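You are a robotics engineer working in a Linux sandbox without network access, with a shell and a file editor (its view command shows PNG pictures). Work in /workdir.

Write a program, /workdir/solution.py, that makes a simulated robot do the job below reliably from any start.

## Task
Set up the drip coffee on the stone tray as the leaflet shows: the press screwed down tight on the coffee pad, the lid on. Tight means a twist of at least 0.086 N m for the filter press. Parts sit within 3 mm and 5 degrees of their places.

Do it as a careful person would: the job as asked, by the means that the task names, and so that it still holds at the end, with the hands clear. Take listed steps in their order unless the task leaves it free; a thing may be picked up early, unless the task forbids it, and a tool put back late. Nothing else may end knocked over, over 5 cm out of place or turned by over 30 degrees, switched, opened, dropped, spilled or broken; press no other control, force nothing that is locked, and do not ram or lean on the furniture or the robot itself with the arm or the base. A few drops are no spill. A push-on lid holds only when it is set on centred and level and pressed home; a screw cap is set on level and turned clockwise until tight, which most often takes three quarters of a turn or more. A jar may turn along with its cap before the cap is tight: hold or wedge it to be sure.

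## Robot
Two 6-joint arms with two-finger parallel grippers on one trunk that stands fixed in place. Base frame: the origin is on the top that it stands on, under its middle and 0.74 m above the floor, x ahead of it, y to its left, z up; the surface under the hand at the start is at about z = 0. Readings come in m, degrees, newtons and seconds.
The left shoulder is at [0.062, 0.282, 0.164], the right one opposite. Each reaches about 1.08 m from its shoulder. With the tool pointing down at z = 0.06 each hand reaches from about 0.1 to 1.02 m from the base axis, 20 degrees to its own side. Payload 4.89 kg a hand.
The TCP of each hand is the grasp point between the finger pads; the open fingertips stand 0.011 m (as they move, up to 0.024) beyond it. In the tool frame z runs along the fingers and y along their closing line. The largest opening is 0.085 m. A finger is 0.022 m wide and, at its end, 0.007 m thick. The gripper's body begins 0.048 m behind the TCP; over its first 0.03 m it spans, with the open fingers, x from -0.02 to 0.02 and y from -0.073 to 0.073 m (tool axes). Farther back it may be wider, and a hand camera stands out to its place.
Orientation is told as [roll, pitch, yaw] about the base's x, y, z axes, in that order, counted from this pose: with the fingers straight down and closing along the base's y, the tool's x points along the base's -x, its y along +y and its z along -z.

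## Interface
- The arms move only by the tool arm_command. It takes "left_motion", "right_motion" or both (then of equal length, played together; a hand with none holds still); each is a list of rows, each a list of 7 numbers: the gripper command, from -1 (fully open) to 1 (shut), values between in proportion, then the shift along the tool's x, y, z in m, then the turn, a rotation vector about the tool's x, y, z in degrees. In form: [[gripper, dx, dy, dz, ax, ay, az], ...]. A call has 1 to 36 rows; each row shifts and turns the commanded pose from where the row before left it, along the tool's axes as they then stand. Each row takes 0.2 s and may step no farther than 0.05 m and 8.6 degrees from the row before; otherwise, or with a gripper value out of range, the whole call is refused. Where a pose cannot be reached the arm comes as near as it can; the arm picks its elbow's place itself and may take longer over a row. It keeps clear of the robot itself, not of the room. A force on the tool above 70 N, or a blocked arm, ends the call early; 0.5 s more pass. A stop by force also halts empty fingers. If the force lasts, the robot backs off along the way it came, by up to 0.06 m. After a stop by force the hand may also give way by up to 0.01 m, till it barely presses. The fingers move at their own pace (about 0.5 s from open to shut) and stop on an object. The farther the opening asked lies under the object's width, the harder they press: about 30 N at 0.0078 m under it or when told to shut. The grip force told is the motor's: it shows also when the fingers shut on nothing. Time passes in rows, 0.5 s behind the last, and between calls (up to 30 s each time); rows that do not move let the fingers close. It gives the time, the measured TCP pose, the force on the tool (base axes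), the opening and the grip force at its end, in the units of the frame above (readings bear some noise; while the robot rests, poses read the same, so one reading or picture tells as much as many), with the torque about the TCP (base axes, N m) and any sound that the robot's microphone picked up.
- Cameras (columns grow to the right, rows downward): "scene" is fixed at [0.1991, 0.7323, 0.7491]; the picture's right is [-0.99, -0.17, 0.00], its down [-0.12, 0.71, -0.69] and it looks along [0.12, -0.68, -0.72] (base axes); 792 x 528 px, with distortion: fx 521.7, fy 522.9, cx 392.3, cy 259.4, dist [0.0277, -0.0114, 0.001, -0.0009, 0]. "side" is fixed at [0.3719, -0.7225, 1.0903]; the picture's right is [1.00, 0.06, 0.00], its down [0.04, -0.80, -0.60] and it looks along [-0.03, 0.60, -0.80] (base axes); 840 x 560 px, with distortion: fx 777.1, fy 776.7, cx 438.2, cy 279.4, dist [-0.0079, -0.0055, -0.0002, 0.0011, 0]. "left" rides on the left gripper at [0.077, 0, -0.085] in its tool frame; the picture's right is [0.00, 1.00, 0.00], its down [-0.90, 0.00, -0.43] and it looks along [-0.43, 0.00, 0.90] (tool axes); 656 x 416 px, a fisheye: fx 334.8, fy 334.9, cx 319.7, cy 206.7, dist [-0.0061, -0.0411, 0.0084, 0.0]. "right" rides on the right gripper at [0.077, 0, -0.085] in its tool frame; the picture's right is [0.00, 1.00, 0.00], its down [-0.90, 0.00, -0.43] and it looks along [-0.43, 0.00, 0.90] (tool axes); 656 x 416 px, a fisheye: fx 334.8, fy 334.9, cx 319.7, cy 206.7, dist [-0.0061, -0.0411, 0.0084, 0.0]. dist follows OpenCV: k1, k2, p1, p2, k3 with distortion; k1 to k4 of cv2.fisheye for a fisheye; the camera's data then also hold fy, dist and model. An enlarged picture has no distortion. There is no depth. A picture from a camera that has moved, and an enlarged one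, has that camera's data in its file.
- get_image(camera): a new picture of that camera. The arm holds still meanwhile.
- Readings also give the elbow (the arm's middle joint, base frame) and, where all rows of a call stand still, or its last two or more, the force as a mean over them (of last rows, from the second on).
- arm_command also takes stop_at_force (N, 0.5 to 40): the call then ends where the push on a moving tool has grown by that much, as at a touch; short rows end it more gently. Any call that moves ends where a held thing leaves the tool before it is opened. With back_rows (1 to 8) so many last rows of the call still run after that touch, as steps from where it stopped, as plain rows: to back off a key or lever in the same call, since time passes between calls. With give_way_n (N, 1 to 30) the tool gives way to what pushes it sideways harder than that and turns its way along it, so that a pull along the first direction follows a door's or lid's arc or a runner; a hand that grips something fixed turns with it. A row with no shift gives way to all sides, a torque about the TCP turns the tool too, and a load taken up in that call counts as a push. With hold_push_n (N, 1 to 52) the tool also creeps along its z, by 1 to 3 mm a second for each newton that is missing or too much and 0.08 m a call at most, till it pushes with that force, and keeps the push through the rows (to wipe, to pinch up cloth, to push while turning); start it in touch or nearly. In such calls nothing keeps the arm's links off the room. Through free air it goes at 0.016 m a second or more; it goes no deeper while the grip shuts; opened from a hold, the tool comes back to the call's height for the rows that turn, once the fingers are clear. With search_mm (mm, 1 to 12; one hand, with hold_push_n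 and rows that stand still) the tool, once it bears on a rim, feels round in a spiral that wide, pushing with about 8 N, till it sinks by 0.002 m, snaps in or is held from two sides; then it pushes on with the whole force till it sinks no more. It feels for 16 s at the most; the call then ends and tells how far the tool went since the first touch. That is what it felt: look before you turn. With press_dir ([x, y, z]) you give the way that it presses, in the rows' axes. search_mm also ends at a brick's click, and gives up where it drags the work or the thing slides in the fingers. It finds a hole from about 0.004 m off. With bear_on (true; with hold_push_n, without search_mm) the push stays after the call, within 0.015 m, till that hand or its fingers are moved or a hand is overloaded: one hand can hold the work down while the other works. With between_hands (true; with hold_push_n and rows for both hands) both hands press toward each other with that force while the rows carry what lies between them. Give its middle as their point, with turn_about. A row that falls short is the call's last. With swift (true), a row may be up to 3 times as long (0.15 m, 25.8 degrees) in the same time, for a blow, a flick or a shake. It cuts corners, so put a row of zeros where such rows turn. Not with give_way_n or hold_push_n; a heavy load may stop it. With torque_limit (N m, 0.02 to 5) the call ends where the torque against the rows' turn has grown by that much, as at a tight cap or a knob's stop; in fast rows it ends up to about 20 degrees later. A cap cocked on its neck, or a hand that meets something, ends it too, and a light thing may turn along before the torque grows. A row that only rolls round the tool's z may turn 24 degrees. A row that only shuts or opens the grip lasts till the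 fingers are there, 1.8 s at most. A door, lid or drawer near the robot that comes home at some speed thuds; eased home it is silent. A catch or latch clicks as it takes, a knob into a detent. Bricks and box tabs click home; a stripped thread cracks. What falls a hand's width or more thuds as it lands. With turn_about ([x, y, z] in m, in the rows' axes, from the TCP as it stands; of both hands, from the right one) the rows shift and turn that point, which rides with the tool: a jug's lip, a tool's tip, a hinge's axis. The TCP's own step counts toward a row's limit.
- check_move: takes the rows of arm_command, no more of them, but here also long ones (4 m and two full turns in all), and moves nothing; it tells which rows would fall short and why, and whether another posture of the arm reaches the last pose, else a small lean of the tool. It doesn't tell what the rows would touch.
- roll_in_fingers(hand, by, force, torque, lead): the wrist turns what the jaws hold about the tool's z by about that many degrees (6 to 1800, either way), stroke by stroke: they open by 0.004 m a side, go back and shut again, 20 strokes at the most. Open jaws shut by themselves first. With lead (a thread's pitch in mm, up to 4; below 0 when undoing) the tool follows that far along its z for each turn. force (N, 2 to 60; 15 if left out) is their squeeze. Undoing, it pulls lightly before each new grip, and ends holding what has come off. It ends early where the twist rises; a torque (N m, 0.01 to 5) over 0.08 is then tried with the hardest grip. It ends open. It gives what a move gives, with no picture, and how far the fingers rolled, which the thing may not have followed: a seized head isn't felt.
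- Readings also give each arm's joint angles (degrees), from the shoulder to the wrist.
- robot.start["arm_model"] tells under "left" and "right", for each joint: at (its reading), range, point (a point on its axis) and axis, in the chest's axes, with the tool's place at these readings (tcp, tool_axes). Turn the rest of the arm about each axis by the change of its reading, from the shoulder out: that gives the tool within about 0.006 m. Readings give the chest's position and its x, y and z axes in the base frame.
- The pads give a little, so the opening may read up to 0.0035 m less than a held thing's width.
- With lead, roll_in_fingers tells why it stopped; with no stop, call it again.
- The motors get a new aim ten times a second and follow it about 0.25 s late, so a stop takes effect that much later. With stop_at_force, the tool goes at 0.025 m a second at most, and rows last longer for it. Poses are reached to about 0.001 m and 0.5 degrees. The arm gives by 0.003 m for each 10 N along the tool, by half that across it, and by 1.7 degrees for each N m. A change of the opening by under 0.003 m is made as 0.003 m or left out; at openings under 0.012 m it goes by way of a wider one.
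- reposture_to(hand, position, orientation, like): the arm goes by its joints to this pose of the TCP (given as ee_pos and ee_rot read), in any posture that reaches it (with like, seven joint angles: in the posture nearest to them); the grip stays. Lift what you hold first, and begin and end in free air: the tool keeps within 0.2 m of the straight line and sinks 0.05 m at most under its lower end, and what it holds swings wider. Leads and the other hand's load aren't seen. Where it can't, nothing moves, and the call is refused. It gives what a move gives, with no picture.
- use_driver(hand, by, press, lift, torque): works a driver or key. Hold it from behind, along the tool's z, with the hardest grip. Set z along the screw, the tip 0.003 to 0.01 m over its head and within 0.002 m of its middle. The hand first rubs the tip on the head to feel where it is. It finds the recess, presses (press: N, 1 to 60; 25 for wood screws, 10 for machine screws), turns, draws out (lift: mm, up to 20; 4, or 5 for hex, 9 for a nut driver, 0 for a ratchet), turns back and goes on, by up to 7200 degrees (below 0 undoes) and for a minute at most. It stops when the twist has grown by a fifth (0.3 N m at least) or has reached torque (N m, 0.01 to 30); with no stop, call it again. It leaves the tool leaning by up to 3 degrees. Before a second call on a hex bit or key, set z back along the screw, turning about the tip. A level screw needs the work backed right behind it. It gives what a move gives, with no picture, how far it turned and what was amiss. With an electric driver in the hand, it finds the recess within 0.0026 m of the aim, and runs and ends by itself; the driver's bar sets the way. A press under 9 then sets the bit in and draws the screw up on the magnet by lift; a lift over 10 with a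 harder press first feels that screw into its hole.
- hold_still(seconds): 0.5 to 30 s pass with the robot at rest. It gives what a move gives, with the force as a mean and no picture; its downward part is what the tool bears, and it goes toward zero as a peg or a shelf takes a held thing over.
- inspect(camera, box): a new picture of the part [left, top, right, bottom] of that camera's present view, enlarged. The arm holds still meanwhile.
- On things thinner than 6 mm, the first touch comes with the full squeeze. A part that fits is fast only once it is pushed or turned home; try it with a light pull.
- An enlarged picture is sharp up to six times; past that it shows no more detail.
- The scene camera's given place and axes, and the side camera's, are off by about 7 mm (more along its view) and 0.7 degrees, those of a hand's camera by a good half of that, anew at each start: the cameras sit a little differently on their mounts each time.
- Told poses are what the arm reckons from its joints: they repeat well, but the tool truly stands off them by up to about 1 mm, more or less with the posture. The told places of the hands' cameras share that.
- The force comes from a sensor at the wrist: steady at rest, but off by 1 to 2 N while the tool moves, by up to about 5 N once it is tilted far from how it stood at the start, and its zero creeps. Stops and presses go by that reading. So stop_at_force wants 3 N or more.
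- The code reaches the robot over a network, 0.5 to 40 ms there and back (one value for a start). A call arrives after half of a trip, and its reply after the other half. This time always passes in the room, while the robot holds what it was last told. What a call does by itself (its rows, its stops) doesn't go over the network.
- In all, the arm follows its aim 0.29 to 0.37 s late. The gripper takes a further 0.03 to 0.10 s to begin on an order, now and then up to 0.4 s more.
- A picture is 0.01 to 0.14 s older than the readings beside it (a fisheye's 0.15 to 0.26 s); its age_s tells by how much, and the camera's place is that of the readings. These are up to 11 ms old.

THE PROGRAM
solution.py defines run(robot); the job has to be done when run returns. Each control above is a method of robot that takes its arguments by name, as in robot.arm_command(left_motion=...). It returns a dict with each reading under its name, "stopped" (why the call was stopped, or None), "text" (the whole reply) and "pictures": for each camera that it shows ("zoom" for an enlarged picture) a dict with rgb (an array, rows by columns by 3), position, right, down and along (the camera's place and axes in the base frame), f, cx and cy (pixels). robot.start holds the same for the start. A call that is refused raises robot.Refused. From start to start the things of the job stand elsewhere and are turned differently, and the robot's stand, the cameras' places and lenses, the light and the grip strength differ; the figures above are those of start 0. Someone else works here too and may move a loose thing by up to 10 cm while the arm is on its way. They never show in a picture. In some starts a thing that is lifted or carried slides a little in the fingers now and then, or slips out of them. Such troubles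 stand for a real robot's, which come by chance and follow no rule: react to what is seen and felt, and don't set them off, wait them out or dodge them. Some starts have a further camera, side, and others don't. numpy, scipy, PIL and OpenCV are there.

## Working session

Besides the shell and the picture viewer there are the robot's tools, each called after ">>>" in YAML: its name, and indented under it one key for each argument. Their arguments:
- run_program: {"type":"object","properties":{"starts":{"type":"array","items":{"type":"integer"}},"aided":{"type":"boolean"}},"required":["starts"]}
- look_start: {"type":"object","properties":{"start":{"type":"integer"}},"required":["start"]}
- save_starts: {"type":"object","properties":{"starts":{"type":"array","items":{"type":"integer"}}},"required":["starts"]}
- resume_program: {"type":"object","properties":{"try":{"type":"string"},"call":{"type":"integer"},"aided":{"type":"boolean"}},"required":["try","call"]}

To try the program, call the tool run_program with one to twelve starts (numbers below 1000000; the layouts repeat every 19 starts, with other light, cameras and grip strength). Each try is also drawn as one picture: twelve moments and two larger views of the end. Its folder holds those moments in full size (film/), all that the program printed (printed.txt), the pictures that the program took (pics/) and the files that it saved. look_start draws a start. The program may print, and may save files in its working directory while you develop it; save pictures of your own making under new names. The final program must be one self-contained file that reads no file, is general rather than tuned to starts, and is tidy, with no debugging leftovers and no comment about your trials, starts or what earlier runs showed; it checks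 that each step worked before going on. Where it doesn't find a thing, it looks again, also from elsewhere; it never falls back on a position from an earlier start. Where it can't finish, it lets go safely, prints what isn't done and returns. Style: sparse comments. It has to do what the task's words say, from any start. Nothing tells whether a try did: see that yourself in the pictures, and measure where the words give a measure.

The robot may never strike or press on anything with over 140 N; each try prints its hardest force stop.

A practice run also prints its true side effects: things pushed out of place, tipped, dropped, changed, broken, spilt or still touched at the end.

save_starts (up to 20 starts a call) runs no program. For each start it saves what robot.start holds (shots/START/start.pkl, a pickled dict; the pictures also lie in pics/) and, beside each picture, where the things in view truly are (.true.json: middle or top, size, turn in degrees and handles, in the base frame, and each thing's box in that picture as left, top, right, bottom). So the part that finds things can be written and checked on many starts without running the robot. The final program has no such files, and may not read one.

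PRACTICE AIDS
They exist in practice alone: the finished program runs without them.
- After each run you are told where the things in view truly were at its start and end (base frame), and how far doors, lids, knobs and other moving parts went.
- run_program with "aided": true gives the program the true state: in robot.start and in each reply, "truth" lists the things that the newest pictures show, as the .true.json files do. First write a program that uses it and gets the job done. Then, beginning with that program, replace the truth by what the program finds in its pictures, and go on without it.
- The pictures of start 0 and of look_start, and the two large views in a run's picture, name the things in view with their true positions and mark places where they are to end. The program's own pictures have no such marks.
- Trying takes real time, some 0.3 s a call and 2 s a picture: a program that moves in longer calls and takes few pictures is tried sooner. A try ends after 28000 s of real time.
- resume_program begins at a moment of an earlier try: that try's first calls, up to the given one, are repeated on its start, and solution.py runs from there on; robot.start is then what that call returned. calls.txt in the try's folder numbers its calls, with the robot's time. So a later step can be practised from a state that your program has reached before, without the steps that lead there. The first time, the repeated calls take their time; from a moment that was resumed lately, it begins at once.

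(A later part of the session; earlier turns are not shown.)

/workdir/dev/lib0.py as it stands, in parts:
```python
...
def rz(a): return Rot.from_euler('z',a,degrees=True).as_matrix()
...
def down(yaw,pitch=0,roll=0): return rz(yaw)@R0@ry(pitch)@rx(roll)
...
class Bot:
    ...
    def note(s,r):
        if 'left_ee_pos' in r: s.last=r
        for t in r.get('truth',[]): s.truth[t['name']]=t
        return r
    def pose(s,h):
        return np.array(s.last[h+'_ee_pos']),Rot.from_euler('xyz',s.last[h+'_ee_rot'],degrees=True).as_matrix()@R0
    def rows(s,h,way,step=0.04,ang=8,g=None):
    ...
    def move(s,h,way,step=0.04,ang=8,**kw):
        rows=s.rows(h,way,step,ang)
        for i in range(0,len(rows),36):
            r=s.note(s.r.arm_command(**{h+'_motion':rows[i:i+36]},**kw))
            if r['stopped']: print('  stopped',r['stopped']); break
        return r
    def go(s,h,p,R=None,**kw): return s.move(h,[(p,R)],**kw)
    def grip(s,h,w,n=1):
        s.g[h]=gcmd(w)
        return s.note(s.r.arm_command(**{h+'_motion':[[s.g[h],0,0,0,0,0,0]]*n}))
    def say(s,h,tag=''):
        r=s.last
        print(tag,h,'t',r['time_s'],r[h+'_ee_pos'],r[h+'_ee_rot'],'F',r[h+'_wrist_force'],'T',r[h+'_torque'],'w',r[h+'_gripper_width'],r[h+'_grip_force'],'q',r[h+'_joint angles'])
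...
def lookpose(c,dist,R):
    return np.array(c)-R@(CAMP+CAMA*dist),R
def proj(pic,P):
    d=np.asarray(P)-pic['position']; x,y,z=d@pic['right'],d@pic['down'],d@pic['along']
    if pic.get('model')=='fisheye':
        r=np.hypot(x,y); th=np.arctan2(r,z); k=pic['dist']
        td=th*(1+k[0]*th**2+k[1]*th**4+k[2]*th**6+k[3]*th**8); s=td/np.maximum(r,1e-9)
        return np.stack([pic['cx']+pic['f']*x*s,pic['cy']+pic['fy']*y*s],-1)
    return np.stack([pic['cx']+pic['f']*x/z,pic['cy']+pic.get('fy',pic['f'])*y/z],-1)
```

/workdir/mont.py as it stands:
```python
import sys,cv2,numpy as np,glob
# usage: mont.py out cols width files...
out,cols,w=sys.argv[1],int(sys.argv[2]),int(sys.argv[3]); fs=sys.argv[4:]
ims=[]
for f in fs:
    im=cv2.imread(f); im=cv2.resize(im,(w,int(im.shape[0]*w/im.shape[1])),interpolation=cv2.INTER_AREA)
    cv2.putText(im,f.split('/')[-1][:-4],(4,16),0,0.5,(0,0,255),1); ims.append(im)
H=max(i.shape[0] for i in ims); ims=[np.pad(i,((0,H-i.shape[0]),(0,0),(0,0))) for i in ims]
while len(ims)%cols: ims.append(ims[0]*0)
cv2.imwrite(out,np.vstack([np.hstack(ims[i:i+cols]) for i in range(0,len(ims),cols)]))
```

```bash
cd /workdir; cat runs/007_start3/printed.txt | sed "s/ q \[.*//; s/'size': [^]]*\], //" | grep -v stopped | cut -c1-170 | head -43 | tail -29; tail -2 runs/007_start3/calls.txt
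```

```text
    {'name': 'coffee glass', 'centre': [0.336, 0.015, 0.068], 'yaw': -176.0, 'tilt': 0, 'foot_top_z': [0.025, 0.11]}
grip left t 54.0 [0.4408, 0.4493, 0.0348] [0.3, 0.1, 0.1] F [-0.7, 0.4, 0.2] T [-0.03, -0.12, 0.02] w 0.0032 28.2
    {'name': 'filter plate', 'centre': [0.331, 0.019, 0.129], 'yaw': -106.0, 'tilt': 11, 'foot_top_z': [0.109, 0.15]}
above left t 58.8 [0.3346, 0.0582, 0.1674] [-0.1, 0.1, 0.1] F [-0.7, 0.8, -0.4] T [-0.14, -0.1, 0.0] w 0.0027 27.1
down left t 61.5 [0.3354, 0.0582, 0.1438] [0.6, -0.3, 0.1] F [0.1, 0.5, 0.7] T [-0.06, -0.05, 0.02] w 0.0027 26.8
filter plate foot z 0.10900000000000001
    {'name': 'filter plate', 'centre': [0.332, 0.016, 0.119], 'yaw': -105.0, 'tilt': 13, 'foot_top_z': [0.098, 0.14]}
    {'name': 'filter plate', 'centre': [0.336, 0.015, 0.112], 'yaw': -104.0, 'tilt': 0, 'foot_top_z': [0.103, 0.121]}
grip right t 76.3 [0.2693, -0.229, 0.0535] [0.1, 0.0, 70.0] F [0.6, -0.1, 1.0] T [-0.06, 0.03, -0.02] w 0.0591 19.4
    {'name': 'filter chamber', 'centre': [0.335, 0.016, 0.164], 'yaw': -77.0, 'tilt': 0, 'foot_top_z': [0.135, 0.193]}
above right t 80.3 [0.3351, 0.0167, 0.1882] [-0.1, 0.2, 102.2] F [-0.2, 0.7, 0.0] T [-0.09, -0.05, 0.01] w 0.0591 19.4
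down right t 83.4 [0.3353, 0.0168, 0.158] [0.0, -0.2, 102.2] F [-0.2, 0.4, 1.2] T [-0.02, -0.03, -0.03] w 0.0591 19.3
filter chamber foot z 0.10450000000000001
    {'name': 'filter chamber', 'centre': [0.335, 0.016, 0.134], 'yaw': -77.0, 'tilt': 0, 'foot_top_z': [0.105, 0.163]}
    {'name': 'filter chamber', 'centre': [0.335, 0.016, 0.134], 'yaw': -77.0, 'tilt': 0, 'foot_top_z': [0.105, 0.163]}
grip right t 95.2 [0.4815, -0.0662, 0.0282] [0.0, -0.2, 9.9] F [-0.2, 1.3, 0.4] T [-0.18, -0.05, 0.01] w 0.0505 18.6
    {'name': 'coffee pad', 'centre': [0.336, 0.016, 0.186], 'yaw': -73.0, 'tilt': 0, 'foot_top_z': [0.179, 0.193]}
above right t 99.0 [0.336, 0.0163, 0.2073] [0.0, -0.2, 9.9] F [0.3, 1.3, 0.6] T [-0.19, 0.02, 0.01] w 0.0505 18.3
down right t 101.7 [0.3344, 0.0158, 0.1837] [0.0, -0.2, 9.9] F [-0.1, 0.4, 1.6] T [-0.05, -0.02, -0.01] w 0.0505 18.9
coffee pad foot z 0.1555
    {'name': 'coffee pad', 'centre': [0.334, 0.015, 0.163], 'yaw': -73.0, 'tilt': 0, 'foot_top_z': [0.156, 0.17]}
    {'name': 'coffee pad', 'centre': [0.334, 0.015, 0.123], 'yaw': -70.0, 'tilt': 0, 'foot_top_z': [0.115, 0.13]}
grip right t 112.1 [0.1934, 0.0583, 0.0576] [-0.2, -0.1, 46.0] F [0.8, 0.5, 0.4] T [-0.06, 0.09, -0.01] w 0.0067 33.1
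    {'name': 'filter press', 'centre': [0.333, 0.016, 0.193], 'yaw': 170.0, 'tilt': 1, 'foot_top_z': [0.17, 0.215]}
above right t 118.1 [0.3347, 0.016, 0.2274] [-0.3, -0.4, 170.4] F [-0.2, 0.4, 1.6] T [-0.08, -0.04, -0.03] w 0.0067 32.2
down right t 121.7 [0.3347, 0.0167, 0.19] [0.1, -0.2, 169.9] F [0.1, -0.1, 1.9] T [0.01, 0.0, 0.0] w 0.0067 33.1
filter press foot z 0.13240000000000002
    {'name': 'filter press', 'centre': [0.334, 0.016, 0.155], 'yaw': 170.0, 'tilt': 0, 'foot_top_z': [0.132, 0.177]}
{'name': 'stone tray', 'centre': [0.335, 0.016, 0.01], 'yaw': -78.0, 'tilt': 0, 'foot_top_z': [0.0, 0.02]}
80 121.7 s arm_command
81 121.7 s get_image
```

```bash
cd /workdir; cat dev/lib0.py dev/aided_common.py > solution.py; cat >> solution.py <<'E'
def run(robot):
    b=Bot(robot); h='right'; b.g[h]=1
    r=b.note(robot.hold_still(seconds=1)); b.say(h)
    def st(r):
        robot_=b.note(robot.get_image(camera='right')); t=b.truth
        print(r['time_s'],r[h+'_ee_pos'],r[h+'_ee_rot'],'F',r[h+'_wrist_force'],'T',r[h+'_torque'],r[h+'_gripper_width'],'press',t['filter press']['yaw'],t['filter press']['foot_top_z'],'ch',t['filter chamber']['yaw'],'pl',t['filter plate']['yaw'],'gl',t['coffee glass']['yaw'],'pad',t['coffee pad']['foot_top_z'],t['coffee pad']['yaw'],r['stopped'],[k for k in r if k not in robot.start and k not in('truth','pictures') and not k.startswith(('left_','right_','chest','time'))])
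    for s in range(4):
        for k in range(4):
            r=b.note(robot.arm_command(right_motion=[[1,0,0,0,0,0,7.5]]*6+[[1,0,0,0,0,0,0]]*3,hold_push_n=4,torque_limit=0.12)); st(r)
            if s==0 and k==0: print(r['text'])
            if r['stopped']: return
        b.grip(h,0.016); p,R=b.pose(h)
        b.move(h,[(p+[0,0,0.02],R),(p+[0,0,0.02],rz(90)@R),(p+[0,0,0.02],rz(180)@R),(p,rz(180)@R)])
        b.grip(h,0); b.say(h)
E
```

```text
(no output)
```

>>> resume_program:
  try: "runs/007_start3"
  call: 80
  aided: true

```text
start 3: the program ran to its end; ended at 197 s after 45 calls; force stops 0; side effects: ph press is still touched; picture: runs/008_start3/film.png
truly, at the start (base frame, m): stone tray middle [0.335, 0.016, 0.01], turned -78.0 degrees; warming bowl middle [0.354, 0.246, 0.025], turned -109.0 degrees; coffee glass middle [0.143, -0.063, 0.043], turned -176.0 degrees; filter plate middle [0.441, 0.407, 0.009], turned -102.0 degrees; filter chamber middle [0.269, -0.229, 0.029], turned -110.0 degrees; coffee pad middle [0.481, -0.066, 0.007], turned -73.0 degrees; filter lid middle [0.466, -0.147, 0.019], turned 83.0 degrees; filter press middle [0.193, 0.058, 0.023], turned 46.0 degrees; leaflet middle [0.635, 0.014, 0.133], turned -92.0 degrees
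truly, at the end (base frame, m): stone tray middle [0.335, 0.016, 0.01], turned -78.0 degrees; warming bowl middle [0.336, 0.015, 0.039], turned -110.0 degrees; coffee glass middle [0.335, 0.015, 0.067], turned -180.0 degrees; filter plate middle [0.335, 0.015, 0.112], turned -114.0 degrees; filter chamber middle [0.335, 0.016, 0.134], turned -100.0 degrees; coffee pad middle [0.335, 0.014, 0.122], turned -93.0 degrees; filter lid middle [0.466, -0.147, 0.019], turned 83.0 degrees; filter press middle [0.335, 0.016, 0.153], turned 170.0 degrees; leaflet middle [0.635, 0.014, 0.133], turned -92.0 degrees
8] [-0.3, 0.1, 79.9] F [-0.3, 1.0, 3.2] T [-0.17, -0.02, 0.01] 0.0067 press -100.0 [0.132, 0.177] ch -85.0 pl -105.0 gl -178.0 pad [0.115, 0.129] -78.0 None []
148.8 [0.3342, 0.0168, 0.1878] [-0.4, -0.4, 34.9] F [0.1, 0.3, 3.5] T [-0.14, 0.21, -0.01] 0.0067 press -145.0 [0.131, 0.177] ch -86.0 pl -106.0 gl -178.0 pad [0.115, 0.13] -79.0 None []
151.3 [0.3343, 0.017, 0.1874] [0.0, -0.4, -10.3] F [-0.2, 0.4, 5.3] T [-0.15, 0.08, -0.01] 0.0067 press 170.0 [0.131, 0.177] ch -88.0 pl -106.0 gl -178.0 pad [0.115, 0.13] -80.0 None []
 right t 159.8 [0.3341, 0.0164, 0.187] [-0.2, -0.4, 169.8] F [0.5, 1.0, 4.1] T [-0.12, 0.04, 0.0] w 0.0067 32.8 q [42.6, 5.2, 0.0, 108.6, 113.7, 89.5, -127.3]
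162.3 [0.3343, 0.0162, 0.1868] [-0.1, -0.5, 124.9] F [0.2, 0.5, 6.2] T [-0.15, 0.04, -0.02] 0.0067 press 125.0 [0.131, 0.176] ch -89.0 pl -108.0 gl -178.0 pad [0.115, 0.129] -82.0 None []
164.8 [0.3342, 0.0164, 0.1868] [0.1, -0.5, 79.8] F [0.4, 1.4, 3.5] T [-0.07, -0.15, -0.01] 0.0067 press 80.0 [0.131, 0.176] ch -90.0 pl -108.0 gl -178.0 pad [0.115, 0.129] -82.0 None []
167.3 [0.3347, 0.0165, 0.1868] [0.3, -0.1, 35.1] F [0.7, 0.3, 5.7] T [-0.13, -0.08, 0.0] 0.0067 press 35.0 [0.131, 0.176] ch -91.0 pl -108.0 gl -178.0 pad [0.115, 0.13] -84.0 None []
169.9 [0.3343, 0.0161, 0.1868] [0.3, -0.1, -10.0] F [0.6, 0.3, 4.0] T [-0.16, -0.09, -0.01] 0.0067 press -10.0 [0.131, 0.176] ch -93.0 pl -109.0 gl -179.0 pad [0.115, 0.13] -85.0 None []
 right t 177.9 [0.3339, 0.0164, 0.1868] [0.0, 0.3, 170.1] F [0.8, 0.1, 2.6] T [-0.09, 0.13, -0.01] w 0.0067 32.8 q [42.9, 5.2, 0.0, 108.7, 114.1, 90.2, -127.2]
180.4 [0.334, 0.0163, 0.1867] [-0.2, 0.1, 124.9] F [0.9, 0.1, 3.3] T [-0.08, 0.1, -0.02] 0.0067 press -55.0 [0.131, 0.176] ch -95.0 pl -111.0 gl -179.0 pad [0.115, 0.13] -88.0 None []
182.9 [0.3338, 0.0166, 0.1866] [-0.4, 0.0, 79.8] F [-0.2, 0.5, 3.7] T [-0.12, 0.0, -0.01] 0.0067 press -100.0 [0.131, 0.176] ch -96.0 pl -111.0 gl -179.0 pad [0.115, 0.129] -89.0 None []
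185.8 [0.334, 0.0164, 0.1865] [-0.2, -0.2, 34.8] F [-0.2, 1.4, 3.4] T [-0.25, 0.02, -0.01] 0.0067 press -145.0 [0.13, 0.176] ch -99.0 pl -113.0 gl -179.0 pad [0.115, 0.13] -91.0 None []
188.4 [0.334, 0.0164, 0.1863] [0.1, -0.3, -9.9] F [-0.2, 0.4, 5.4] T [-0.16, 0.07, -0.02] 0.0067 press 170.0 [0.13, 0.176] ch -101.0 pl -114.0 gl -180.0 pad [0.115, 0.13] -93.0 None []
 right t 196.9 [0.3337, 0.0166, 0.186] [0.1, -0.2, 170.1] F [-0.2, 1.2, 4.0] T [-0.09, -0.06, -0.01] w 0.0067 33.1 q [42.8, 5.4, 0.0, 108.5, 113.7, 89.9, -127.3]
```

```bash
cd /workdir; d=$(ls -d runs/* | tail -1); cat $d/printed.txt | cut -c1-400 | grep -v -E "^(left_|chest)"
```

```text
 right t 123.2 [0.3348, 0.0165, 0.1899] [0.1, -0.1, 169.9] F [0.1, -0.4, 1.2] T [0.06, 0.01, -0.01] w 0.0067 32.8 q [42.7, 5.2, 0.0, 108.1, 113.1, 89.9, -127.1]
125.7 [0.3343, 0.0162, 0.1898] [0.0, -0.1, 124.8] F [0.4, 0.4, 3.2] T [-0.08, 0.07, 0.0] 0.0067 press 125.0 [0.132, 0.177] ch -80.0 pl -104.0 gl -177.0 pad [0.115, 0.13] -72.0 None []
time_s: 125.7
right_ee_pos: [0.3343, 0.0162, 0.1898]
right_ee_rot: [0.0, -0.1, 124.8]
right_wrist_force: [0.4, 0.4, 3.2]
right_mean force: [0.25, 0.27, 3.49]
right_torque: [-0.08, 0.07, 0.0]
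right_gripper_width: 0.0067
right_grip_force: 32.1
right_joint angles: [42.7, 5.1, 0.0, 108.3, 113.4, 89.9, -82.0]
right_elbow: [0.083, -0.389, 0.5869]
right joints allow a turn about the tool's z of: [250.0, -90.0]
128.2 [0.3339, 0.0164, 0.1895] [0.0, -0.2, 79.6] F [-0.5, 0.2, 3.8] T [-0.05, -0.08, 0.0] 0.0067 press 80.0 [0.132, 0.177] ch -81.0 pl -104.0 gl -177.0 pad [0.115, 0.129] -73.0 None []
130.7 [0.3336, 0.0165, 0.1894] [0.0, -0.3, 34.9] F [0.4, 1.0, 3.5] T [-0.13, 0.07, -0.02] 0.0067 press 35.0 [0.132, 0.177] ch -81.0 pl -105.0 gl -177.0 pad [0.115, 0.129] -74.0 None []
133.2 [0.3339, 0.0165, 0.1893] [0.1, -0.2, -10.3] F [-0.1, 0.6, 3.4] T [-0.1, 0.0, -0.02] 0.0067 press -10.0 [0.132, 0.177] ch -82.0 pl -105.0 gl -177.0 pad [0.115, 0.13] -75.0 None []
 right t 141.3 [0.3343, 0.0167, 0.1881] [-0.1, 0.3, 169.8] F [-0.3, 0.1, 1.7] T [-0.03, -0.05, 0.0] w 0.0067 32.8 q [42.9, 5.1, 0.0, 108.6, 114.0, 90.2, -126.9]
143.8 [0.3345, 0.0169, 0.1879] [-0.2, 0.3, 125.0] F [-0.3, -0.1, 3.5] T [0.0, -0.03, 0.02] 0.0067 press -55.0 [0.132, 0.177] ch -85.0 pl -105.0 gl -177.0 pad [0.115, 0.129] -77.0 None []
146.3 [0.3345, 0.0169, 0.1878] [-0.3, 0.1, 79.9] F [-0.3, 1.0, 3.2] T [-0.17, -0.02, 0.01] 0.0067 press -100.0 [0.132, 0.177] ch -85.0 pl -105.0 gl -178.0 pad [0.115, 0.129] -78.0 None []
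148.8 [0.3342, 0.0168, 0.1878] [-0.4, -0.4, 34.9] F [0.1, 0.3, 3.5] T [-0.14, 0.21, -0.01] 0.0067 press -145.0 [0.131, 0.177] ch -86.0 pl -106.0 gl -178.0 pad [0.115, 0.13] -79.0 None []
151.3 [0.3343, 0.017, 0.1874] [0.0, -0.4, -10.3] F [-0.2, 0.4, 5.3] T [-0.15, 0.08, -0.01] 0.0067 press 170.0 [0.131, 0.177] ch -88.0 pl -106.0 gl -178.0 pad [0.115, 0.13] -80.0 None []
 right t 159.8 [0.3341, 0.0164, 0.187] [-0.2, -0.4, 169.8] F [0.5, 1.0, 4.1] T [-0.12, 0.04, 0.0] w 0.0067 32.8 q [42.6, 5.2, 0.0, 108.6, 113.7, 89.5, -127.3]
162.3 [0.3343, 0.0162, 0.1868] [-0.1, -0.5, 124.9] F [0.2, 0.5, 6.2] T [-0.15, 0.04, -0.02] 0.0067 press 125.0 [0.131, 0.176] ch -89.0 pl -108.0 gl -178.0 pad [0.115, 0.129] -82.0 None []
164.8 [0.3342, 0.0164, 0.1868] [0.1, -0.5, 79.8] F [0.4, 1.4, 3.5] T [-0.07, -0.15, -0.01] 0.0067 press 80.0 [0.131, 0.176] ch -90.0 pl -108.0 gl -178.0 pad [0.115, 0.129] -82.0 None []
167.3 [0.3347, 0.0165, 0.1868] [0.3, -0.1, 35.1] F [0.7, 0.3, 5.7] T [-0.13, -0.08, 0.0] 0.0067 press 35.0 [0.131, 0.176] ch -91.0 pl -108.0 gl -178.0 pad [0.115, 0.13] -84.0 None []
169.9 [0.3343, 0.0161, 0.1868] [0.3, -0.1, -10.0] F [0.6, 0.3, 4.0] T [-0.16, -0.09, -0.01] 0.0067 press -10.0 [0.131, 0.176] ch -93.0 pl -109.0 gl -179.0 pad [0.115, 0.13] -85.0 None []
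 right t 177.9 [0.3339, 0.0164, 0.1868] [0.0, 0.3, 170.1] F [0.8, 0.1, 2.6] T [-0.09, 0.13, -0.01] w 0.0067 32.8 q [42.9, 5.2, 0.0, 108.7, 114.1, 90.2, -127.2]
180.4 [0.334, 0.0163, 0.1867] [-0.2, 0.1, 124.9] F [0.9, 0.1, 3.3] T [-0.08, 0.1, -0.02] 0.0067 press -55.0 [0.131, 0.176] ch -95.0 pl -111.0 gl -179.0 pad [0.115, 0.13] -88.0 None []
182.9 [0.3338, 0.0166, 0.1866] [-0.4, 0.0, 79.8] F [-0.2, 0.5, 3.7] T [-0.12, 0.0, -0.01] 0.0067 press -100.0 [0.131, 0.176] ch -96.0 pl -111.0 gl -179.0 pad [0.115, 0.129] -89.0 None []
185.8 [0.334, 0.0164, 0.1865] [-0.2, -0.2, 34.8] F [-0.2, 1.4, 3.4] T [-0.25, 0.02, -0.01] 0.0067 press -145.0 [0.13, 0.176] ch -99.0 pl -113.0 gl -179.0 pad [0.115, 0.13] -91.0 None []
188.4 [0.334, 0.0164, 0.1863] [0.1, -0.3, -9.9] F [-0.2, 0.4, 5.4] T [-0.16, 0.07, -0.02] 0.0067 press 170.0 [0.13, 0.176] ch -101.0 pl -114.0 gl -180.0 pad [0.115, 0.13] -93.0 None []
 right t 196.9 [0.3337, 0.0166, 0.186] [0.1, -0.2, 170.1] F [-0.2, 1.2, 4.0] T [-0.09, -0.06, -0.01] w 0.0067 33.1 q [42.8, 5.4, 0.0, 108.5, 113.7, 89.9, -127.3]
```

```bash
cd /workdir; tail -1 runs/008_start3/calls.txt; cat dev/lib0.py dev/aided_common.py > solution.py; cat >> solution.py <<'E'
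import sys
def run(robot):
    b=Bot(robot); h='right'; b.g[h]=1
    f=open('log.txt','w')
    def st(r):
        b.note(robot.get_image(camera='right')); t=b.truth
        print(r[h+'_ee_pos'][2],r[h+'_ee_rot'][2],'Fz',r[h+'_wrist_force'][2],'Tz',r[h+'_torque'][2],r[h+'_gripper_width'],'press',t['filter press']['yaw'],t['filter press']['foot_top_z'],'ch',t['filter chamber']['yaw'],'pl',t['filter plate']['yaw'],'gl',t['coffee glass']['yaw'],'bo',t['warming bowl']['yaw'],r['stopped'],[(k,r[k]) for k in r if 'sound' in k or 'hear' in k],file=f)
    for s in range(5):
        for k in range(4):
            r=b.note(robot.arm_command(right_motion=[[1,0,0,0,0,0,7.5]]*6+[[1,0,0,0,0,0,0]]*3,hold_push_n=10)); st(r)
        b.grip(h,0.016); p,R=b.pose(h)
        b.move(h,[(p+[0,0,0.02],R),(p+[0,0,0.02],rz(90)@R),(p+[0,0,0.02],rz(180)@R),(p,rz(180)@R)])
        b.grip(h,0)
    f.close()
E
```

```text
125 196.9 s arm_command
```

>>> resume_program:
  try: "runs/008_start3"
  call: 125
  aided: true

```text
start 3: the program ran to its end; ended at 291 s after 55 calls; force stops 0; side effects: ph press is still touched; picture: runs/009_start3/film.png
truly, at the start (base frame, m): stone tray middle [0.335, 0.016, 0.01], turned -78.0 degrees; warming bowl middle [0.354, 0.246, 0.025], turned -109.0 degrees; coffee glass middle [0.143, -0.063, 0.043], turned -176.0 degrees; filter plate middle [0.441, 0.407, 0.009], turned -102.0 degrees; filter chamber middle [0.269, -0.229, 0.029], turned -110.0 degrees; coffee pad middle [0.481, -0.066, 0.007], turned -73.0 degrees; filter lid middle [0.466, -0.147, 0.019], turned 83.0 degrees; filter press middle [0.193, 0.058, 0.023], turned 46.0 degrees; leaflet middle [0.635, 0.014, 0.133], turned -92.0 degrees
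truly, at the end (base frame, m): stone tray middle [0.335, 0.016, 0.01], turned -78.0 degrees; warming bowl middle [0.336, 0.015, 0.039], turned -112.0 degrees; coffee glass middle [0.334, 0.016, 0.068], turned 173.0 degrees; filter plate middle [0.332, 0.015, 0.112], turned 151.0 degrees; filter chamber middle [0.332, 0.014, 0.134], turned 87.0 degrees; coffee pad middle [0.332, 0.016, 0.123], turned 96.0 degrees; filter lid middle [0.466, -0.147, 0.019], turned 83.0 degrees; filter press middle [0.332, 0.014, 0.152], turned -22.0 degrees; leaflet middle [0.635, 0.014, 0.133], turned -92.0 degrees
```

```bash
cd /workdir; d=$(ls -d runs/* | tail -1); ls $d; cat $(find $d -name log.txt) | cut -c1-300
```

```text
calls.txt
film
film.png
log.txt
pics
printed.txt
solution.py
0.1859 125.0 Fz 9.5 Tz -0.01 0.0067 press 125.0 [0.13, 0.175] ch -101.0 pl -114.0 gl -180.0 bo -110.0 None []
0.1857 80.1 Fz 9.8 Tz 0.01 0.0067 press 80.0 [0.13, 0.175] ch -102.0 pl -114.0 gl -180.0 bo -110.0 None []
0.1856 34.9 Fz 9.5 Tz -0.01 0.0067 press 35.0 [0.13, 0.175] ch -103.0 pl -114.0 gl 180.0 bo -110.0 None []
0.1853 -9.8 Fz 9.3 Tz -0.01 0.0067 press -10.0 [0.13, 0.175] ch -103.0 pl -115.0 gl 180.0 bo -110.0 None []
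0.1804 124.9 Fz 9.5 Tz 0.0 0.0111 press -56.0 [0.13, 0.175] ch -106.0 pl -116.0 gl 179.0 bo -110.0 None []
0.1802 79.9 Fz 9.8 Tz 0.01 0.0111 press -101.0 [0.129, 0.175] ch -107.0 pl -116.0 gl 179.0 bo -110.0 None []
0.18 35.0 Fz 9.3 Tz -0.01 0.0111 press -146.0 [0.129, 0.175] ch -107.0 pl -116.0 gl 179.0 bo -110.0 None []
0.1799 -9.9 Fz 9.9 Tz 0.0 0.0111 press 170.0 [0.129, 0.174] ch -108.0 pl -116.0 gl 179.0 bo -110.0 None []
0.1749 125.2 Fz 9.6 Tz -0.01 0.0111 press -56.0 [0.129, 0.174] ch 52.0 pl -116.0 gl 179.0 bo -110.0 None []
0.1749 80.0 Fz 10.2 Tz -0.01 0.0111 press -101.0 [0.129, 0.174] ch 8.0 pl -160.0 gl 178.0 bo -110.0 None []
0.1749 35.0 Fz 9.3 Tz -0.03 0.0111 press -145.0 [0.129, 0.174] ch -37.0 pl 157.0 gl 178.0 bo -110.0 None []
0.1749 -9.9 Fz 9.6 Tz -0.01 0.0111 press 170.0 [0.129, 0.174] ch -81.0 pl 114.0 gl 177.0 bo -111.0 None []
0.171 125.0 Fz 9.9 Tz 0.0 0.0116 press -67.0 [0.129, 0.174] ch 42.0 pl 80.0 gl 177.0 bo -111.0 None []
0.1709 80.2 Fz 9.4 Tz 0.0 0.0116 press -111.0 [0.129, 0.175] ch -3.0 pl 37.0 gl 176.0 bo -111.0 None []
0.1709 35.0 Fz 9.5 Tz -0.01 0.0116 press -157.0 [0.129, 0.174] ch -48.0 pl -7.0 gl 176.0 bo -111.0 None []
0.1709 -10.1 Fz 10.0 Tz 0.0 0.0116 press 158.0 [0.129, 0.174] ch -93.0 pl -51.0 gl 175.0 bo -111.0 None []
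0.1667 124.8 Fz 10.3 Tz -0.01 0.0116 press -67.0 [0.129, 0.174] ch 41.0 pl -91.0 gl 175.0 bo -111.0 None []
0.1667 79.9 Fz 10.2 Tz -0.02 0.0116 press -112.0 [0.129, 0.174] ch -4.0 pl -134.0 gl 174.0 bo -111.0 None []
0.1667 35.0 Fz 10.2 Tz -0.01 0.0116 press -157.0 [0.129, 0.174] ch -49.0 pl -177.0 gl 174.0 bo -112.0 None []
0.1666 -10.1 Fz 10.2 Tz -0.01 0.0116 press 158.0 [0.129, 0.174] ch -94.0 pl 139.0 gl 173.0 bo -112.0 None []
```

```bash
cd /workdir; cat dev/lib0.py dev/aided_common.py > solution.py; cat >> solution.py <<'E'
def run(robot):
    b=Bot(robot)
    b.go('right',[0.3,-0.3,0.25],down(0))
    p,Q=lookpose([0.3,-0.3,0.33],0.5,down(-90,-64.5))
    b.move('left',[([0.3,0.2,0.35],None),(p,Q)]); b.say('left')
    for yaw,w in((0,0.085),(90,0.085),(90,0.007)):
        b.go('right',[0.3,-0.3,0.25],down(yaw)); b.grip('right',w); b.say('right')
        robot.inspect(camera='left',box=[320-85,207-85,320+85,207+85])
    f=open('log.txt','w')
    b.go('right',[0.3,-0.3,0.25],down(0))
    for k in range(6):
        b.go('right',[0.3,-0.3,0.25],down(0)); print(b.last['right_ee_pos'],b.last['right_ee_rot'],file=f)
    for k in range(4):
        b.note(robot.arm_command(right_motion=[[0.8,0,0,0,0,0,0]])); print('zero',b.last['right_ee_pos'],b.last['right_ee_rot'],file=f)
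    for k in range(4):
        b.note(robot.hold_still(seconds=1)); print('hold',b.last['right_ee_pos'],b.last['right_ee_rot'],file=f)
    for k in range(6):
        b.note(robot.arm_command(right_motion=[[0.8,0,0,0.002,0,0,0]])); print('z2',b.last['right_ee_pos'],b.last['right_ee_rot'],file=f)
    for k in range(6):
        b.note(robot.arm_command(right_motion=[[0.8,0,0.0003,0,0,0,0]])); print('y.3',b.last['right_ee_pos'],b.last['right_ee_rot'],file=f)
    for k in range(4):
        b.note(robot.arm_command(right_motion=[[0.8,0,0,0.02*(-1)**k,0,0,0]])); print('z20',b.last['right_ee_pos'],b.last['right_ee_rot'],file=f)
    f.close()
E
```

```text
(no output)
```

>>> run_program:
  starts: [18]
  aided: true

```text
start 18: the program ran to its end; ended at 47 s after 42 calls; force stops 0; side effects: none; picture: runs/010_start18/film.png
truly, at the start (base frame, m): stone tray middle [0.341, 0.186, 0.01], turned -90.0 degrees; warming bowl middle [0.176, 0.251, 0.025], turned 146.0 degrees; coffee glass middle [0.401, -0.097, 0.043], turned -17.0 degrees; filter plate middle [0.372, 0.502, 0.009], turned 72.0 degrees; filter chamber middle [0.15, 0.084, 0.029], turned -32.0 degrees; coffee pad middle [0.462, 0.21, 0.007], turned 162.0 degrees; filter lid middle [0.29, -0.128, 0.019], turned -115.0 degrees; filter press middle [0.3, -0.028, 0.023], turned 35.0 degrees; leaflet middle [0.639, 0.223, 0.133], turned -93.0 degrees
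truly, at the end (base frame, m): stone tray middle [0.341, 0.186, 0.01], turned -90.0 degrees; warming bowl middle [0.176, 0.251, 0.025], turned 146.0 degrees; coffee glass middle [0.401, -0.097, 0.043], turned -17.0 degrees; filter plate middle [0.372, 0.502, 0.009], turned 72.0 degrees; filter chamber middle [0.15, 0.084, 0.029], turned -32.0 degrees; coffee pad middle [0.462, 0.21, 0.007], turned 162.0 degrees; filter lid middle [0.29, -0.128, 0.019], turned -115.0 degrees; filter press middle [0.3, -0.028, 0.023], turned 35.0 degrees
 left t 7.2 [0.3006, 0.0905, 0.3632] [0.2, -64.5, -90.1] F [1.1, 1.0, -0.8] T [-0.27, 0.07, -0.13] w 0.0852 0.0 q [-5.7, -38.1, 0.0, 129.7, 80.3, 26.0, -102.7]
 right t 9.0 [0.2997, -0.3004, 0.2507] [0.1, 0.0, -0.1] F [-0.3, -0.2, -0.1] T [0.06, -0.03, -0.01] w 0.0852 0.1 q [-3.6, -37.7, 0.0, 128.8, 91.1, 89.9, -3.5]
 right t 13.0 [0.2997, -0.3, 0.2493] [0.0, 0.0, 90.0] F [-0.6, -0.1, -0.2] T [0.02, -0.08, 0.01] w 0.0852 0.0 q [-3.4, -37.7, 0.0, 129.0, 91.3, 90.0, -93.5]
 right t 15.1 [0.3004, -0.3008, 0.2498] [0.0, 0.0, 90.0] F [-0.2, 0.1, -0.3] T [0.0, -0.04, 0.0] w 0.0075 0.0 q [-3.6, -37.7, 0.0, 128.9, 91.3, 90.0, -93.6]
```

```bash
cd /workdir; d=$(ls -d runs/* | tail -1); cat $d/log.txt; cat > /tmp/g.py <<'E'
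import sys,glob,json,cv2,numpy as np
sys.path.insert(0,'dev'); from lib0 import *
ims=[]
for f in sorted(glob.glob(sys.argv[1]+'/pics/*zoom.png')):
    pic={k:(np.array(v) if isinstance(v,list) else v) for k,v in json.load(open(f[:-3]+'json')).items()}
    im=cv2.imread(f); X,Z=np.meshgrid(np.arange(-0.13,0.13,0.0005),np.arange(0.21,-0.04,-0.0005))
    uv=proj(pic,np.stack([0.3+X,0*X-0.3,0.25+Z],-1)).astype('f4'); o=cv2.remap(im,uv[...,0],uv[...,1],1)
    o=(255*(o/255.)**0.6).astype('u1')
    for x in range(-120,130,20): cv2.line(o,(260+2*x,0),(260+2*x,500),(0,200,255),1); cv2.putText(o,str(x),(250+2*x,495),0,0.35,(0,0,255))
    for z in range(-20,210,20): cv2.line(o,(0,420-2*z),(520,420-2*z),(0,200,255),1); cv2.putText(o,str(z),(0,418-2*z),0,0.35,(0,0,255))
    ims.append(o)
cv2.imwrite('v/a.png',np.hstack(ims))
E
python3 /tmp/g.py $d
```

```text
[0.3002, -0.2994, 0.2505] [-0.2, 0.0, -0.2]
[0.3001, -0.3003, 0.25] [0.1, -0.2, 0.2]
[0.3001, -0.3002, 0.25] [0.0, -0.2, 0.2]
[0.2996, -0.2997, 0.2503] [0.0, 0.5, -0.3]
[0.2999, -0.3003, 0.2491] [0.0, -0.1, 0.2]
[0.2999, -0.3002, 0.2502] [0.0, -0.2, 0.2]
zero [0.2999, -0.3002, 0.2502] [0.0, -0.2, 0.2]
zero [0.2999, -0.3002, 0.2502] [0.0, -0.2, 0.2]
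zero [0.2999, -0.3002, 0.2502] [0.0, -0.2, 0.2]
zero [0.2999, -0.3002, 0.2502] [0.0, -0.2, 0.2]
hold [0.2999, -0.3002, 0.2502] [0.0, -0.2, 0.2]
hold [0.2999, -0.3002, 0.2502] [0.0, -0.2, 0.2]
hold [0.2999, -0.3002, 0.2502] [0.0, -0.2, 0.2]
hold [0.2999, -0.3002, 0.2502] [0.0, -0.2, 0.2]
z2 [0.2998, -0.3003, 0.2483] [0.0, -0.1, -0.3]
z2 [0.2998, -0.3002, 0.2463] [0.0, -0.2, -0.3]
z2 [0.2999, -0.3003, 0.2443] [0.0, -0.2, -0.3]
z2 [0.3, -0.3004, 0.2427] [0.0, -0.2, -0.3]
z2 [0.3001, -0.3002, 0.2406] [0.0, -0.2, -0.3]
z2 [0.2999, -0.3, 0.2381] [0.0, -0.1, -0.3]
y.3 [0.3, -0.3001, 0.2382] [0.0, -0.2, -0.3]
y.3 [0.3006, -0.2994, 0.2384] [0.0, -0.2, -0.3]
y.3 [0.2999, -0.2986, 0.2383] [0.0, -0.2, -0.3]
y.3 [0.2999, -0.2986, 0.2383] [0.0, -0.2, -0.3]
y.3 [0.2999, -0.2986, 0.2383] [0.0, -0.2, -0.3]
y.3 [0.3004, -0.2982, 0.2384] [0.0, -0.2, -0.3]
z20 [0.3003, -0.2973, 0.219] [0.0, -0.2, -0.3]
z20 [0.3002, -0.2973, 0.2384] [0.0, -0.2, -0.3]
z20 [0.3001, -0.2975, 0.2187] [0.0, -0.1, -0.3]
z20 [0.2999, -0.2976, 0.2386] [0.0, -0.2, -0.3]
```

View /workdir/v/a.png

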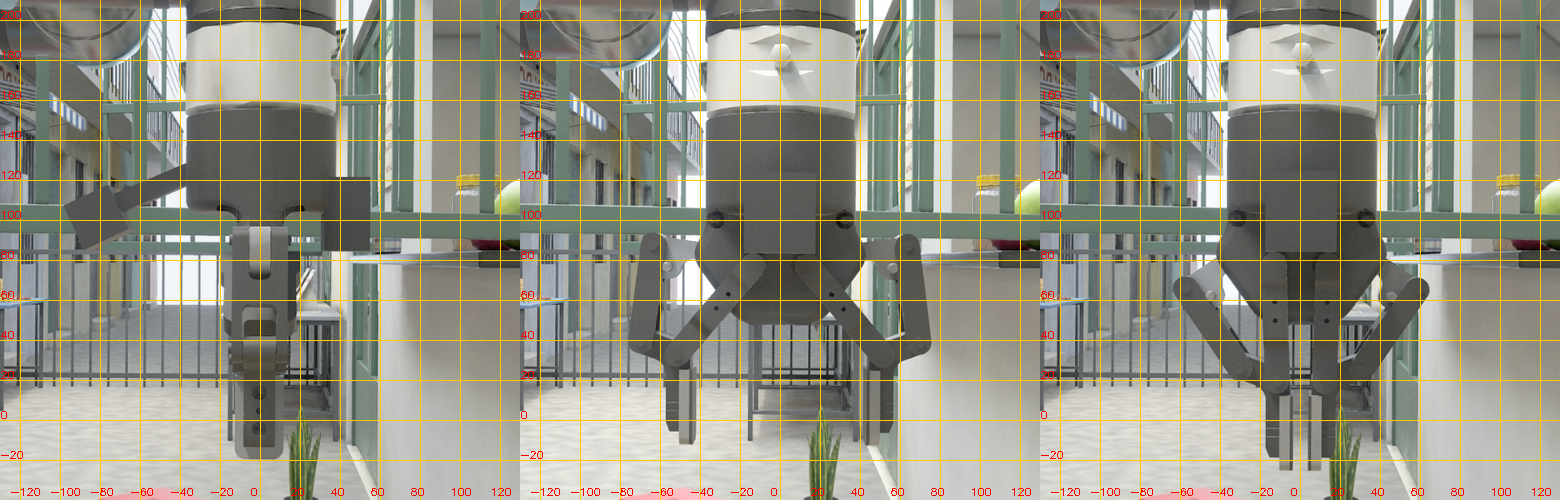

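```bash
cd /workdir; cat dev/lib0.py dev/aided_common.py > solution.py; cat >> solution.py <<'E'
def run(robot):
    b=Bot(robot); h='right'; b.g[h]=1
    f=open('log.txt','w')
    c=np.array([0.334,0.016,0.143]); psi=-102; d=np.array([np.cos(np.radians(psi)),np.sin(np.radians(psi)),0])
    R=down(psi+180,90)
    way=[([0.40,0.30,0.3],down(psi+180,0)),(c-0.2*d+[0,0,0.1],down(psi+180,45)),(c-0.12*d,R),(c-0.05*d,R)]
    print(robot.check_move(left_motion=b.rows('left',way+[(c,R)],step=1,ang=100))['text'],file=f)
    b.move('left',way); b.note(robot.get_image(camera='left'))
    b.go('left',c,R,step=0.01,stop_at_force=4); b.grip('left',0.05); b.say('left')
    robot.get_image(camera='left'); robot.get_image(camera='side'); robot.get_image(camera='scene')
    print(robot.check_move(right_motion=[[1,0,0,0,0,0,20]]*13)['text'],file=f)
    def st(r):
        b.note(robot.get_image(camera='right')); t=b.truth
        print(r[h+'_ee_pos'][2],r[h+'_ee_rot'][2],'Fz',r[h+'_wrist_force'][2],'Tz',r[h+'_torque'][2],'L',r['left_wrist_force'],r[h+'_gripper_width'],t['filter press']['yaw'],t['filter press']['foot_top_z'][0],'ch',t['filter chamber']['yaw'],r['stopped'],[(k,r[k]) for k in r if 'sound' in k or 'hear' in k],file=f)
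    p,R=b.pose(h)
    for s in range(10):
        if s<5:
            r=b.note(robot.arm_command(right_motion=[[1,0,0,0,0,0,7.5]]*24+[[1,0,0,0,0,0,0]]*3,hold_push_n=3)); st(r)
        else:
            for k in range(6):
                r=b.note(robot.arm_command(right_motion=[[1,0,0,0,0,0,5]]*6+[[1,0,0,0,0,0,0]]*2)); st(r)
        b.grip(h,0.016); p=p-[0,0,0.0005]
        b.move(h,[(p+[0,0,0.02],None),(p+[0,0,0.02],rz(-90)@R),(p+[0,0,0.02],R),(p,R)])
        b.grip(h,0)
    f.close()
E
```

```text
(no output)
```

>>> resume_program:
  try: "runs/007_start3"
  call: 80
  aided: true

```text
start 3: the program ran to its end; ended at 313 s after 109 calls; force stops 0; side effects: ph cup is still touched; ph press is still touched; picture: runs/011_start3/film.png
truly, at the start (base frame, m): stone tray middle [0.335, 0.016, 0.01], turned -78.0 degrees; warming bowl middle [0.354, 0.246, 0.025], turned -109.0 degrees; coffee glass middle [0.143, -0.063, 0.043], turned -176.0 degrees; filter plate middle [0.441, 0.407, 0.009], turned -102.0 degrees; filter chamber middle [0.269, -0.229, 0.029], turned -110.0 degrees; coffee pad middle [0.481, -0.066, 0.007], turned -73.0 degrees; filter lid middle [0.466, -0.147, 0.019], turned 83.0 degrees; filter press middle [0.193, 0.058, 0.023], turned 46.0 degrees; leaflet middle [0.635, 0.014, 0.133], turned -92.0 degrees
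truly, at the end (base frame, m): stone tray middle [0.335, 0.016, 0.01], turned -78.0 degrees; warming bowl middle [0.335, 0.015, 0.039], turned -109.0 degrees; coffee glass middle [0.333, 0.014, 0.067], turned -179.0 degrees; filter plate middle [0.332, 0.014, 0.112], turned -104.0 degrees; filter chamber middle [0.332, 0.013, 0.134], turned -92.0 degrees; filter lid middle [0.466, -0.147, 0.019], turned 83.0 degrees; filter press middle [0.332, 0.014, 0.152], turned 139.0 degrees; leaflet middle [0.635, 0.014, 0.133], turned -92.0 degrees
 left t 131.8 [0.3336, 0.0164, 0.1429] [-94.8, 89.6, -16.9] F [0.1, 2.4, 2.7] T [0.36, -0.08, 0.05] w 0.0591 32.4 q [5.7, 17.0, 0.0, 129.6, 56.3, 6.4, -0.7]
```

```bash
cd /workdir; d=$(ls -d runs/* | tail -1); cat $d/log.txt | cut -c1-300; python3 mont.py v/a.png 3 530 $(ls $d/pics/*.png | grep -E "left|side|scene" | tail -3)
```

```text
every row is in reach
every row is in reach
0.1895 -10.1 Fz 0.7 Tz -0.01 L [1.9, 1.3, 2.9] 0.0067 -10.0 0.132 ch -78.0 None []
0.1892 -10.1 Fz 3.0 Tz -0.01 L [-1.4, 1.6, 3.1] 0.0067 170.0 0.131 ch -78.0 None []
0.1886 -10.3 Fz 3.3 Tz 0.0 L [4.0, 1.6, 2.9] 0.0067 -10.0 0.131 ch -78.0 None []
0.1875 -9.8 Fz 1.6 Tz -0.01 L [2.6, 1.9, 2.9] 0.0067 170.0 0.13 ch -78.0 None []
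0.1869 -10.1 Fz 3.0 Tz -0.02 L [-2.0, 0.2, 2.8] 0.0067 -10.0 0.13 ch -78.0 None []
0.1868 140.3 Fz -0.6 Tz 0.01 L [-0.4, 1.4, 2.8] 0.0067 -40.0 0.13 ch -78.0 None []
0.1869 110.3 Fz 0.8 Tz 0.01 L [0.5, 1.0, 3.1] 0.0067 -70.0 0.13 ch -78.0 None []
0.187 80.0 Fz 1.3 Tz 0.01 L [-1.7, 0.4, 4.4] 0.0067 -100.0 0.129 ch -78.0 None []
0.1869 50.1 Fz 0.5 Tz 0.01 L [-2.0, 0.6, 4.4] 0.0067 -130.0 0.129 ch -78.0 None []
0.1868 19.9 Fz 0.9 Tz -0.03 L [-3.5, 1.5, 4.0] 0.0067 -160.0 0.129 ch -78.0 None []
0.1867 -9.9 Fz 1.2 Tz 0.13 L [-3.9, 2.8, 2.7] 0.0073 170.0 0.129 ch -78.0 None []
0.1874 141.1 Fz 0.0 Tz 0.69 L [0.2, 1.4, 2.6] 0.0076 142.0 0.129 ch -91.0 None []
0.1874 111.1 Fz 0.7 Tz 0.64 L [-0.2, 1.4, 2.4] 0.0165 140.0 0.129 ch -92.0 None []
0.1871 80.6 Fz 0.6 Tz 0.35 L [0.1, 1.7, 2.9] 0.0224 140.0 0.129 ch -91.0 None []
0.187 50.3 Fz 0.8 Tz 0.15 L [0.6, 1.7, 2.6] 0.0219 140.0 0.129 ch -91.0 None []
0.1869 19.9 Fz 1.0 Tz 0.01 L [0.3, 1.8, 2.5] 0.0224 140.0 0.129 ch -91.0 None []
0.1869 -10.9 Fz 0.6 Tz -0.42 L [0.5, 1.4, 2.5] 0.0165 141.0 0.129 ch -90.0 None []
0.1859 140.1 Fz 0.6 Tz 0.22 L [1.5, -0.7, 3.1] 0.0073 140.0 0.13 ch -91.0 None []
0.1861 111.2 Fz 0.5 Tz 0.71 L [3.2, -4.1, 2.8] 0.0159 139.0 0.13 ch -92.0 None []
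0.1879 80.3 Fz -0.2 Tz 0.32 L [3.2, -15.3, 2.5] 0.0167 139.0 0.129 ch -92.0 None []
0.1912 49.4 Fz 4.8 Tz -0.1 L [-2.7, -18.6, 6.1] 0.0 140.0 0.128 ch -91.0 None []
0.191 25.6 Fz 0.0 Tz -0.01 L [-0.6, -0.3, 3.8] 0.0 140.0 0.128 ch -91.0 stopped in row 5 (right hand): the held thing left the tool; the commanded pose is now the measured one []
0.1917 -4.2 Fz 2.2 Tz 0.03 L [-2.8, 0.2, 3.6] 0.0 140.0 0.128 ch -91.0 None []
0.1985 157.0 Fz 2.6 Tz -0.01 L [0.1, 1.6, 3.6] 0.0 140.0 0.129 ch -91.0 stopped in row 3 (right hand): the held thing left the tool; the commanded pose is now the measured one []
0.1984 126.7 Fz 3.8 Tz -0.04 L [0.8, 2.3, 6.6] 0.0 140.0 0.129 ch -92.0 None []
0.1983 96.8 Fz 3.5 Tz -0.01 L [0.6, 1.8, 4.6] 0.0 140.0 0.129 ch -92.0 None []
0.1983 66.6 Fz 3.1 Tz -0.01 L [0.5, 2.1, 5.3] 0.0 140.0 0.129 ch -92.0 None []
0.1983 36.6 Fz 0.9 Tz -0.02 L [0.6, 1.4, 5.3] 0.0 140.0 0.129 ch -92.0 None []
0.1983 6.9 Fz 3.2 Tz 0.0 L [0.5, 1.4, 5.2] 0.0 140.0 0.129 ch -92.0 None []
0.1982 162.3 Fz 2.7 Tz 0.0 L [0.0, 1.7, 5.2] 0.0 139.0 0.129 ch -92.0 stopped in row 3 (right hand): the held thing left the tool; the commanded pose is now the measured one []
0.1983 132.5 Fz 1.0 Tz 0.01 L [0.6, 1.1, 4.8] 0.0 139.0 0.129 ch -92.0 None []
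0.1983 102.6 Fz 0.9 Tz 0.01 L [0.4, 1.5, 4.5] 0.0 139.0 0.129 ch -92.0 None []
0.1983 72.3 Fz 1.1 Tz -0.01 L [0.5, 1.5, 5.3] 0.0 139.0 0.129 ch -92.0 None []
0.1983 42.6 Fz 1.1 Tz 0.01 L [0.6, 1.4, 4.7] 0.0 139.0 0.129 ch -92.0 None []
0.1982 12.5 Fz 0.8 Tz -0.01 L [0.3, 1.6, 3.9] 0.0 139.0 0.129 ch -92.0 None []
```

View /workdir/v/a.png

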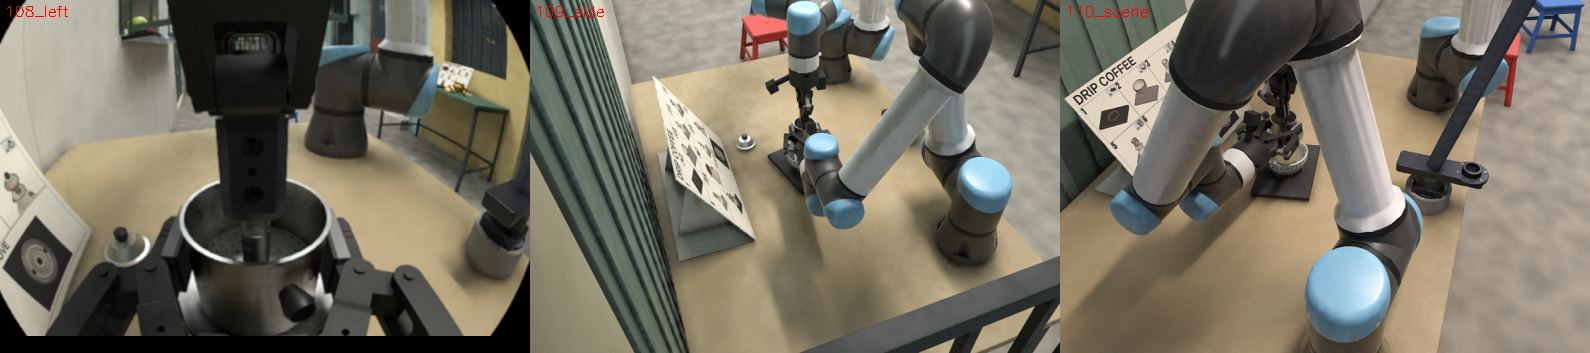

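```bash
cd /workdir; ls . dev runs
```

```text
.:
dev
mont.py
pics
runs
shots
solution.py
start0
tools_show.py
v

dev:
aided_common.py
lib0.py

runs:
002_start18
003_start18
004_start18
005_start18
006_start8
007_start3
008_start3
009_start3
010_start18
011_start3
```

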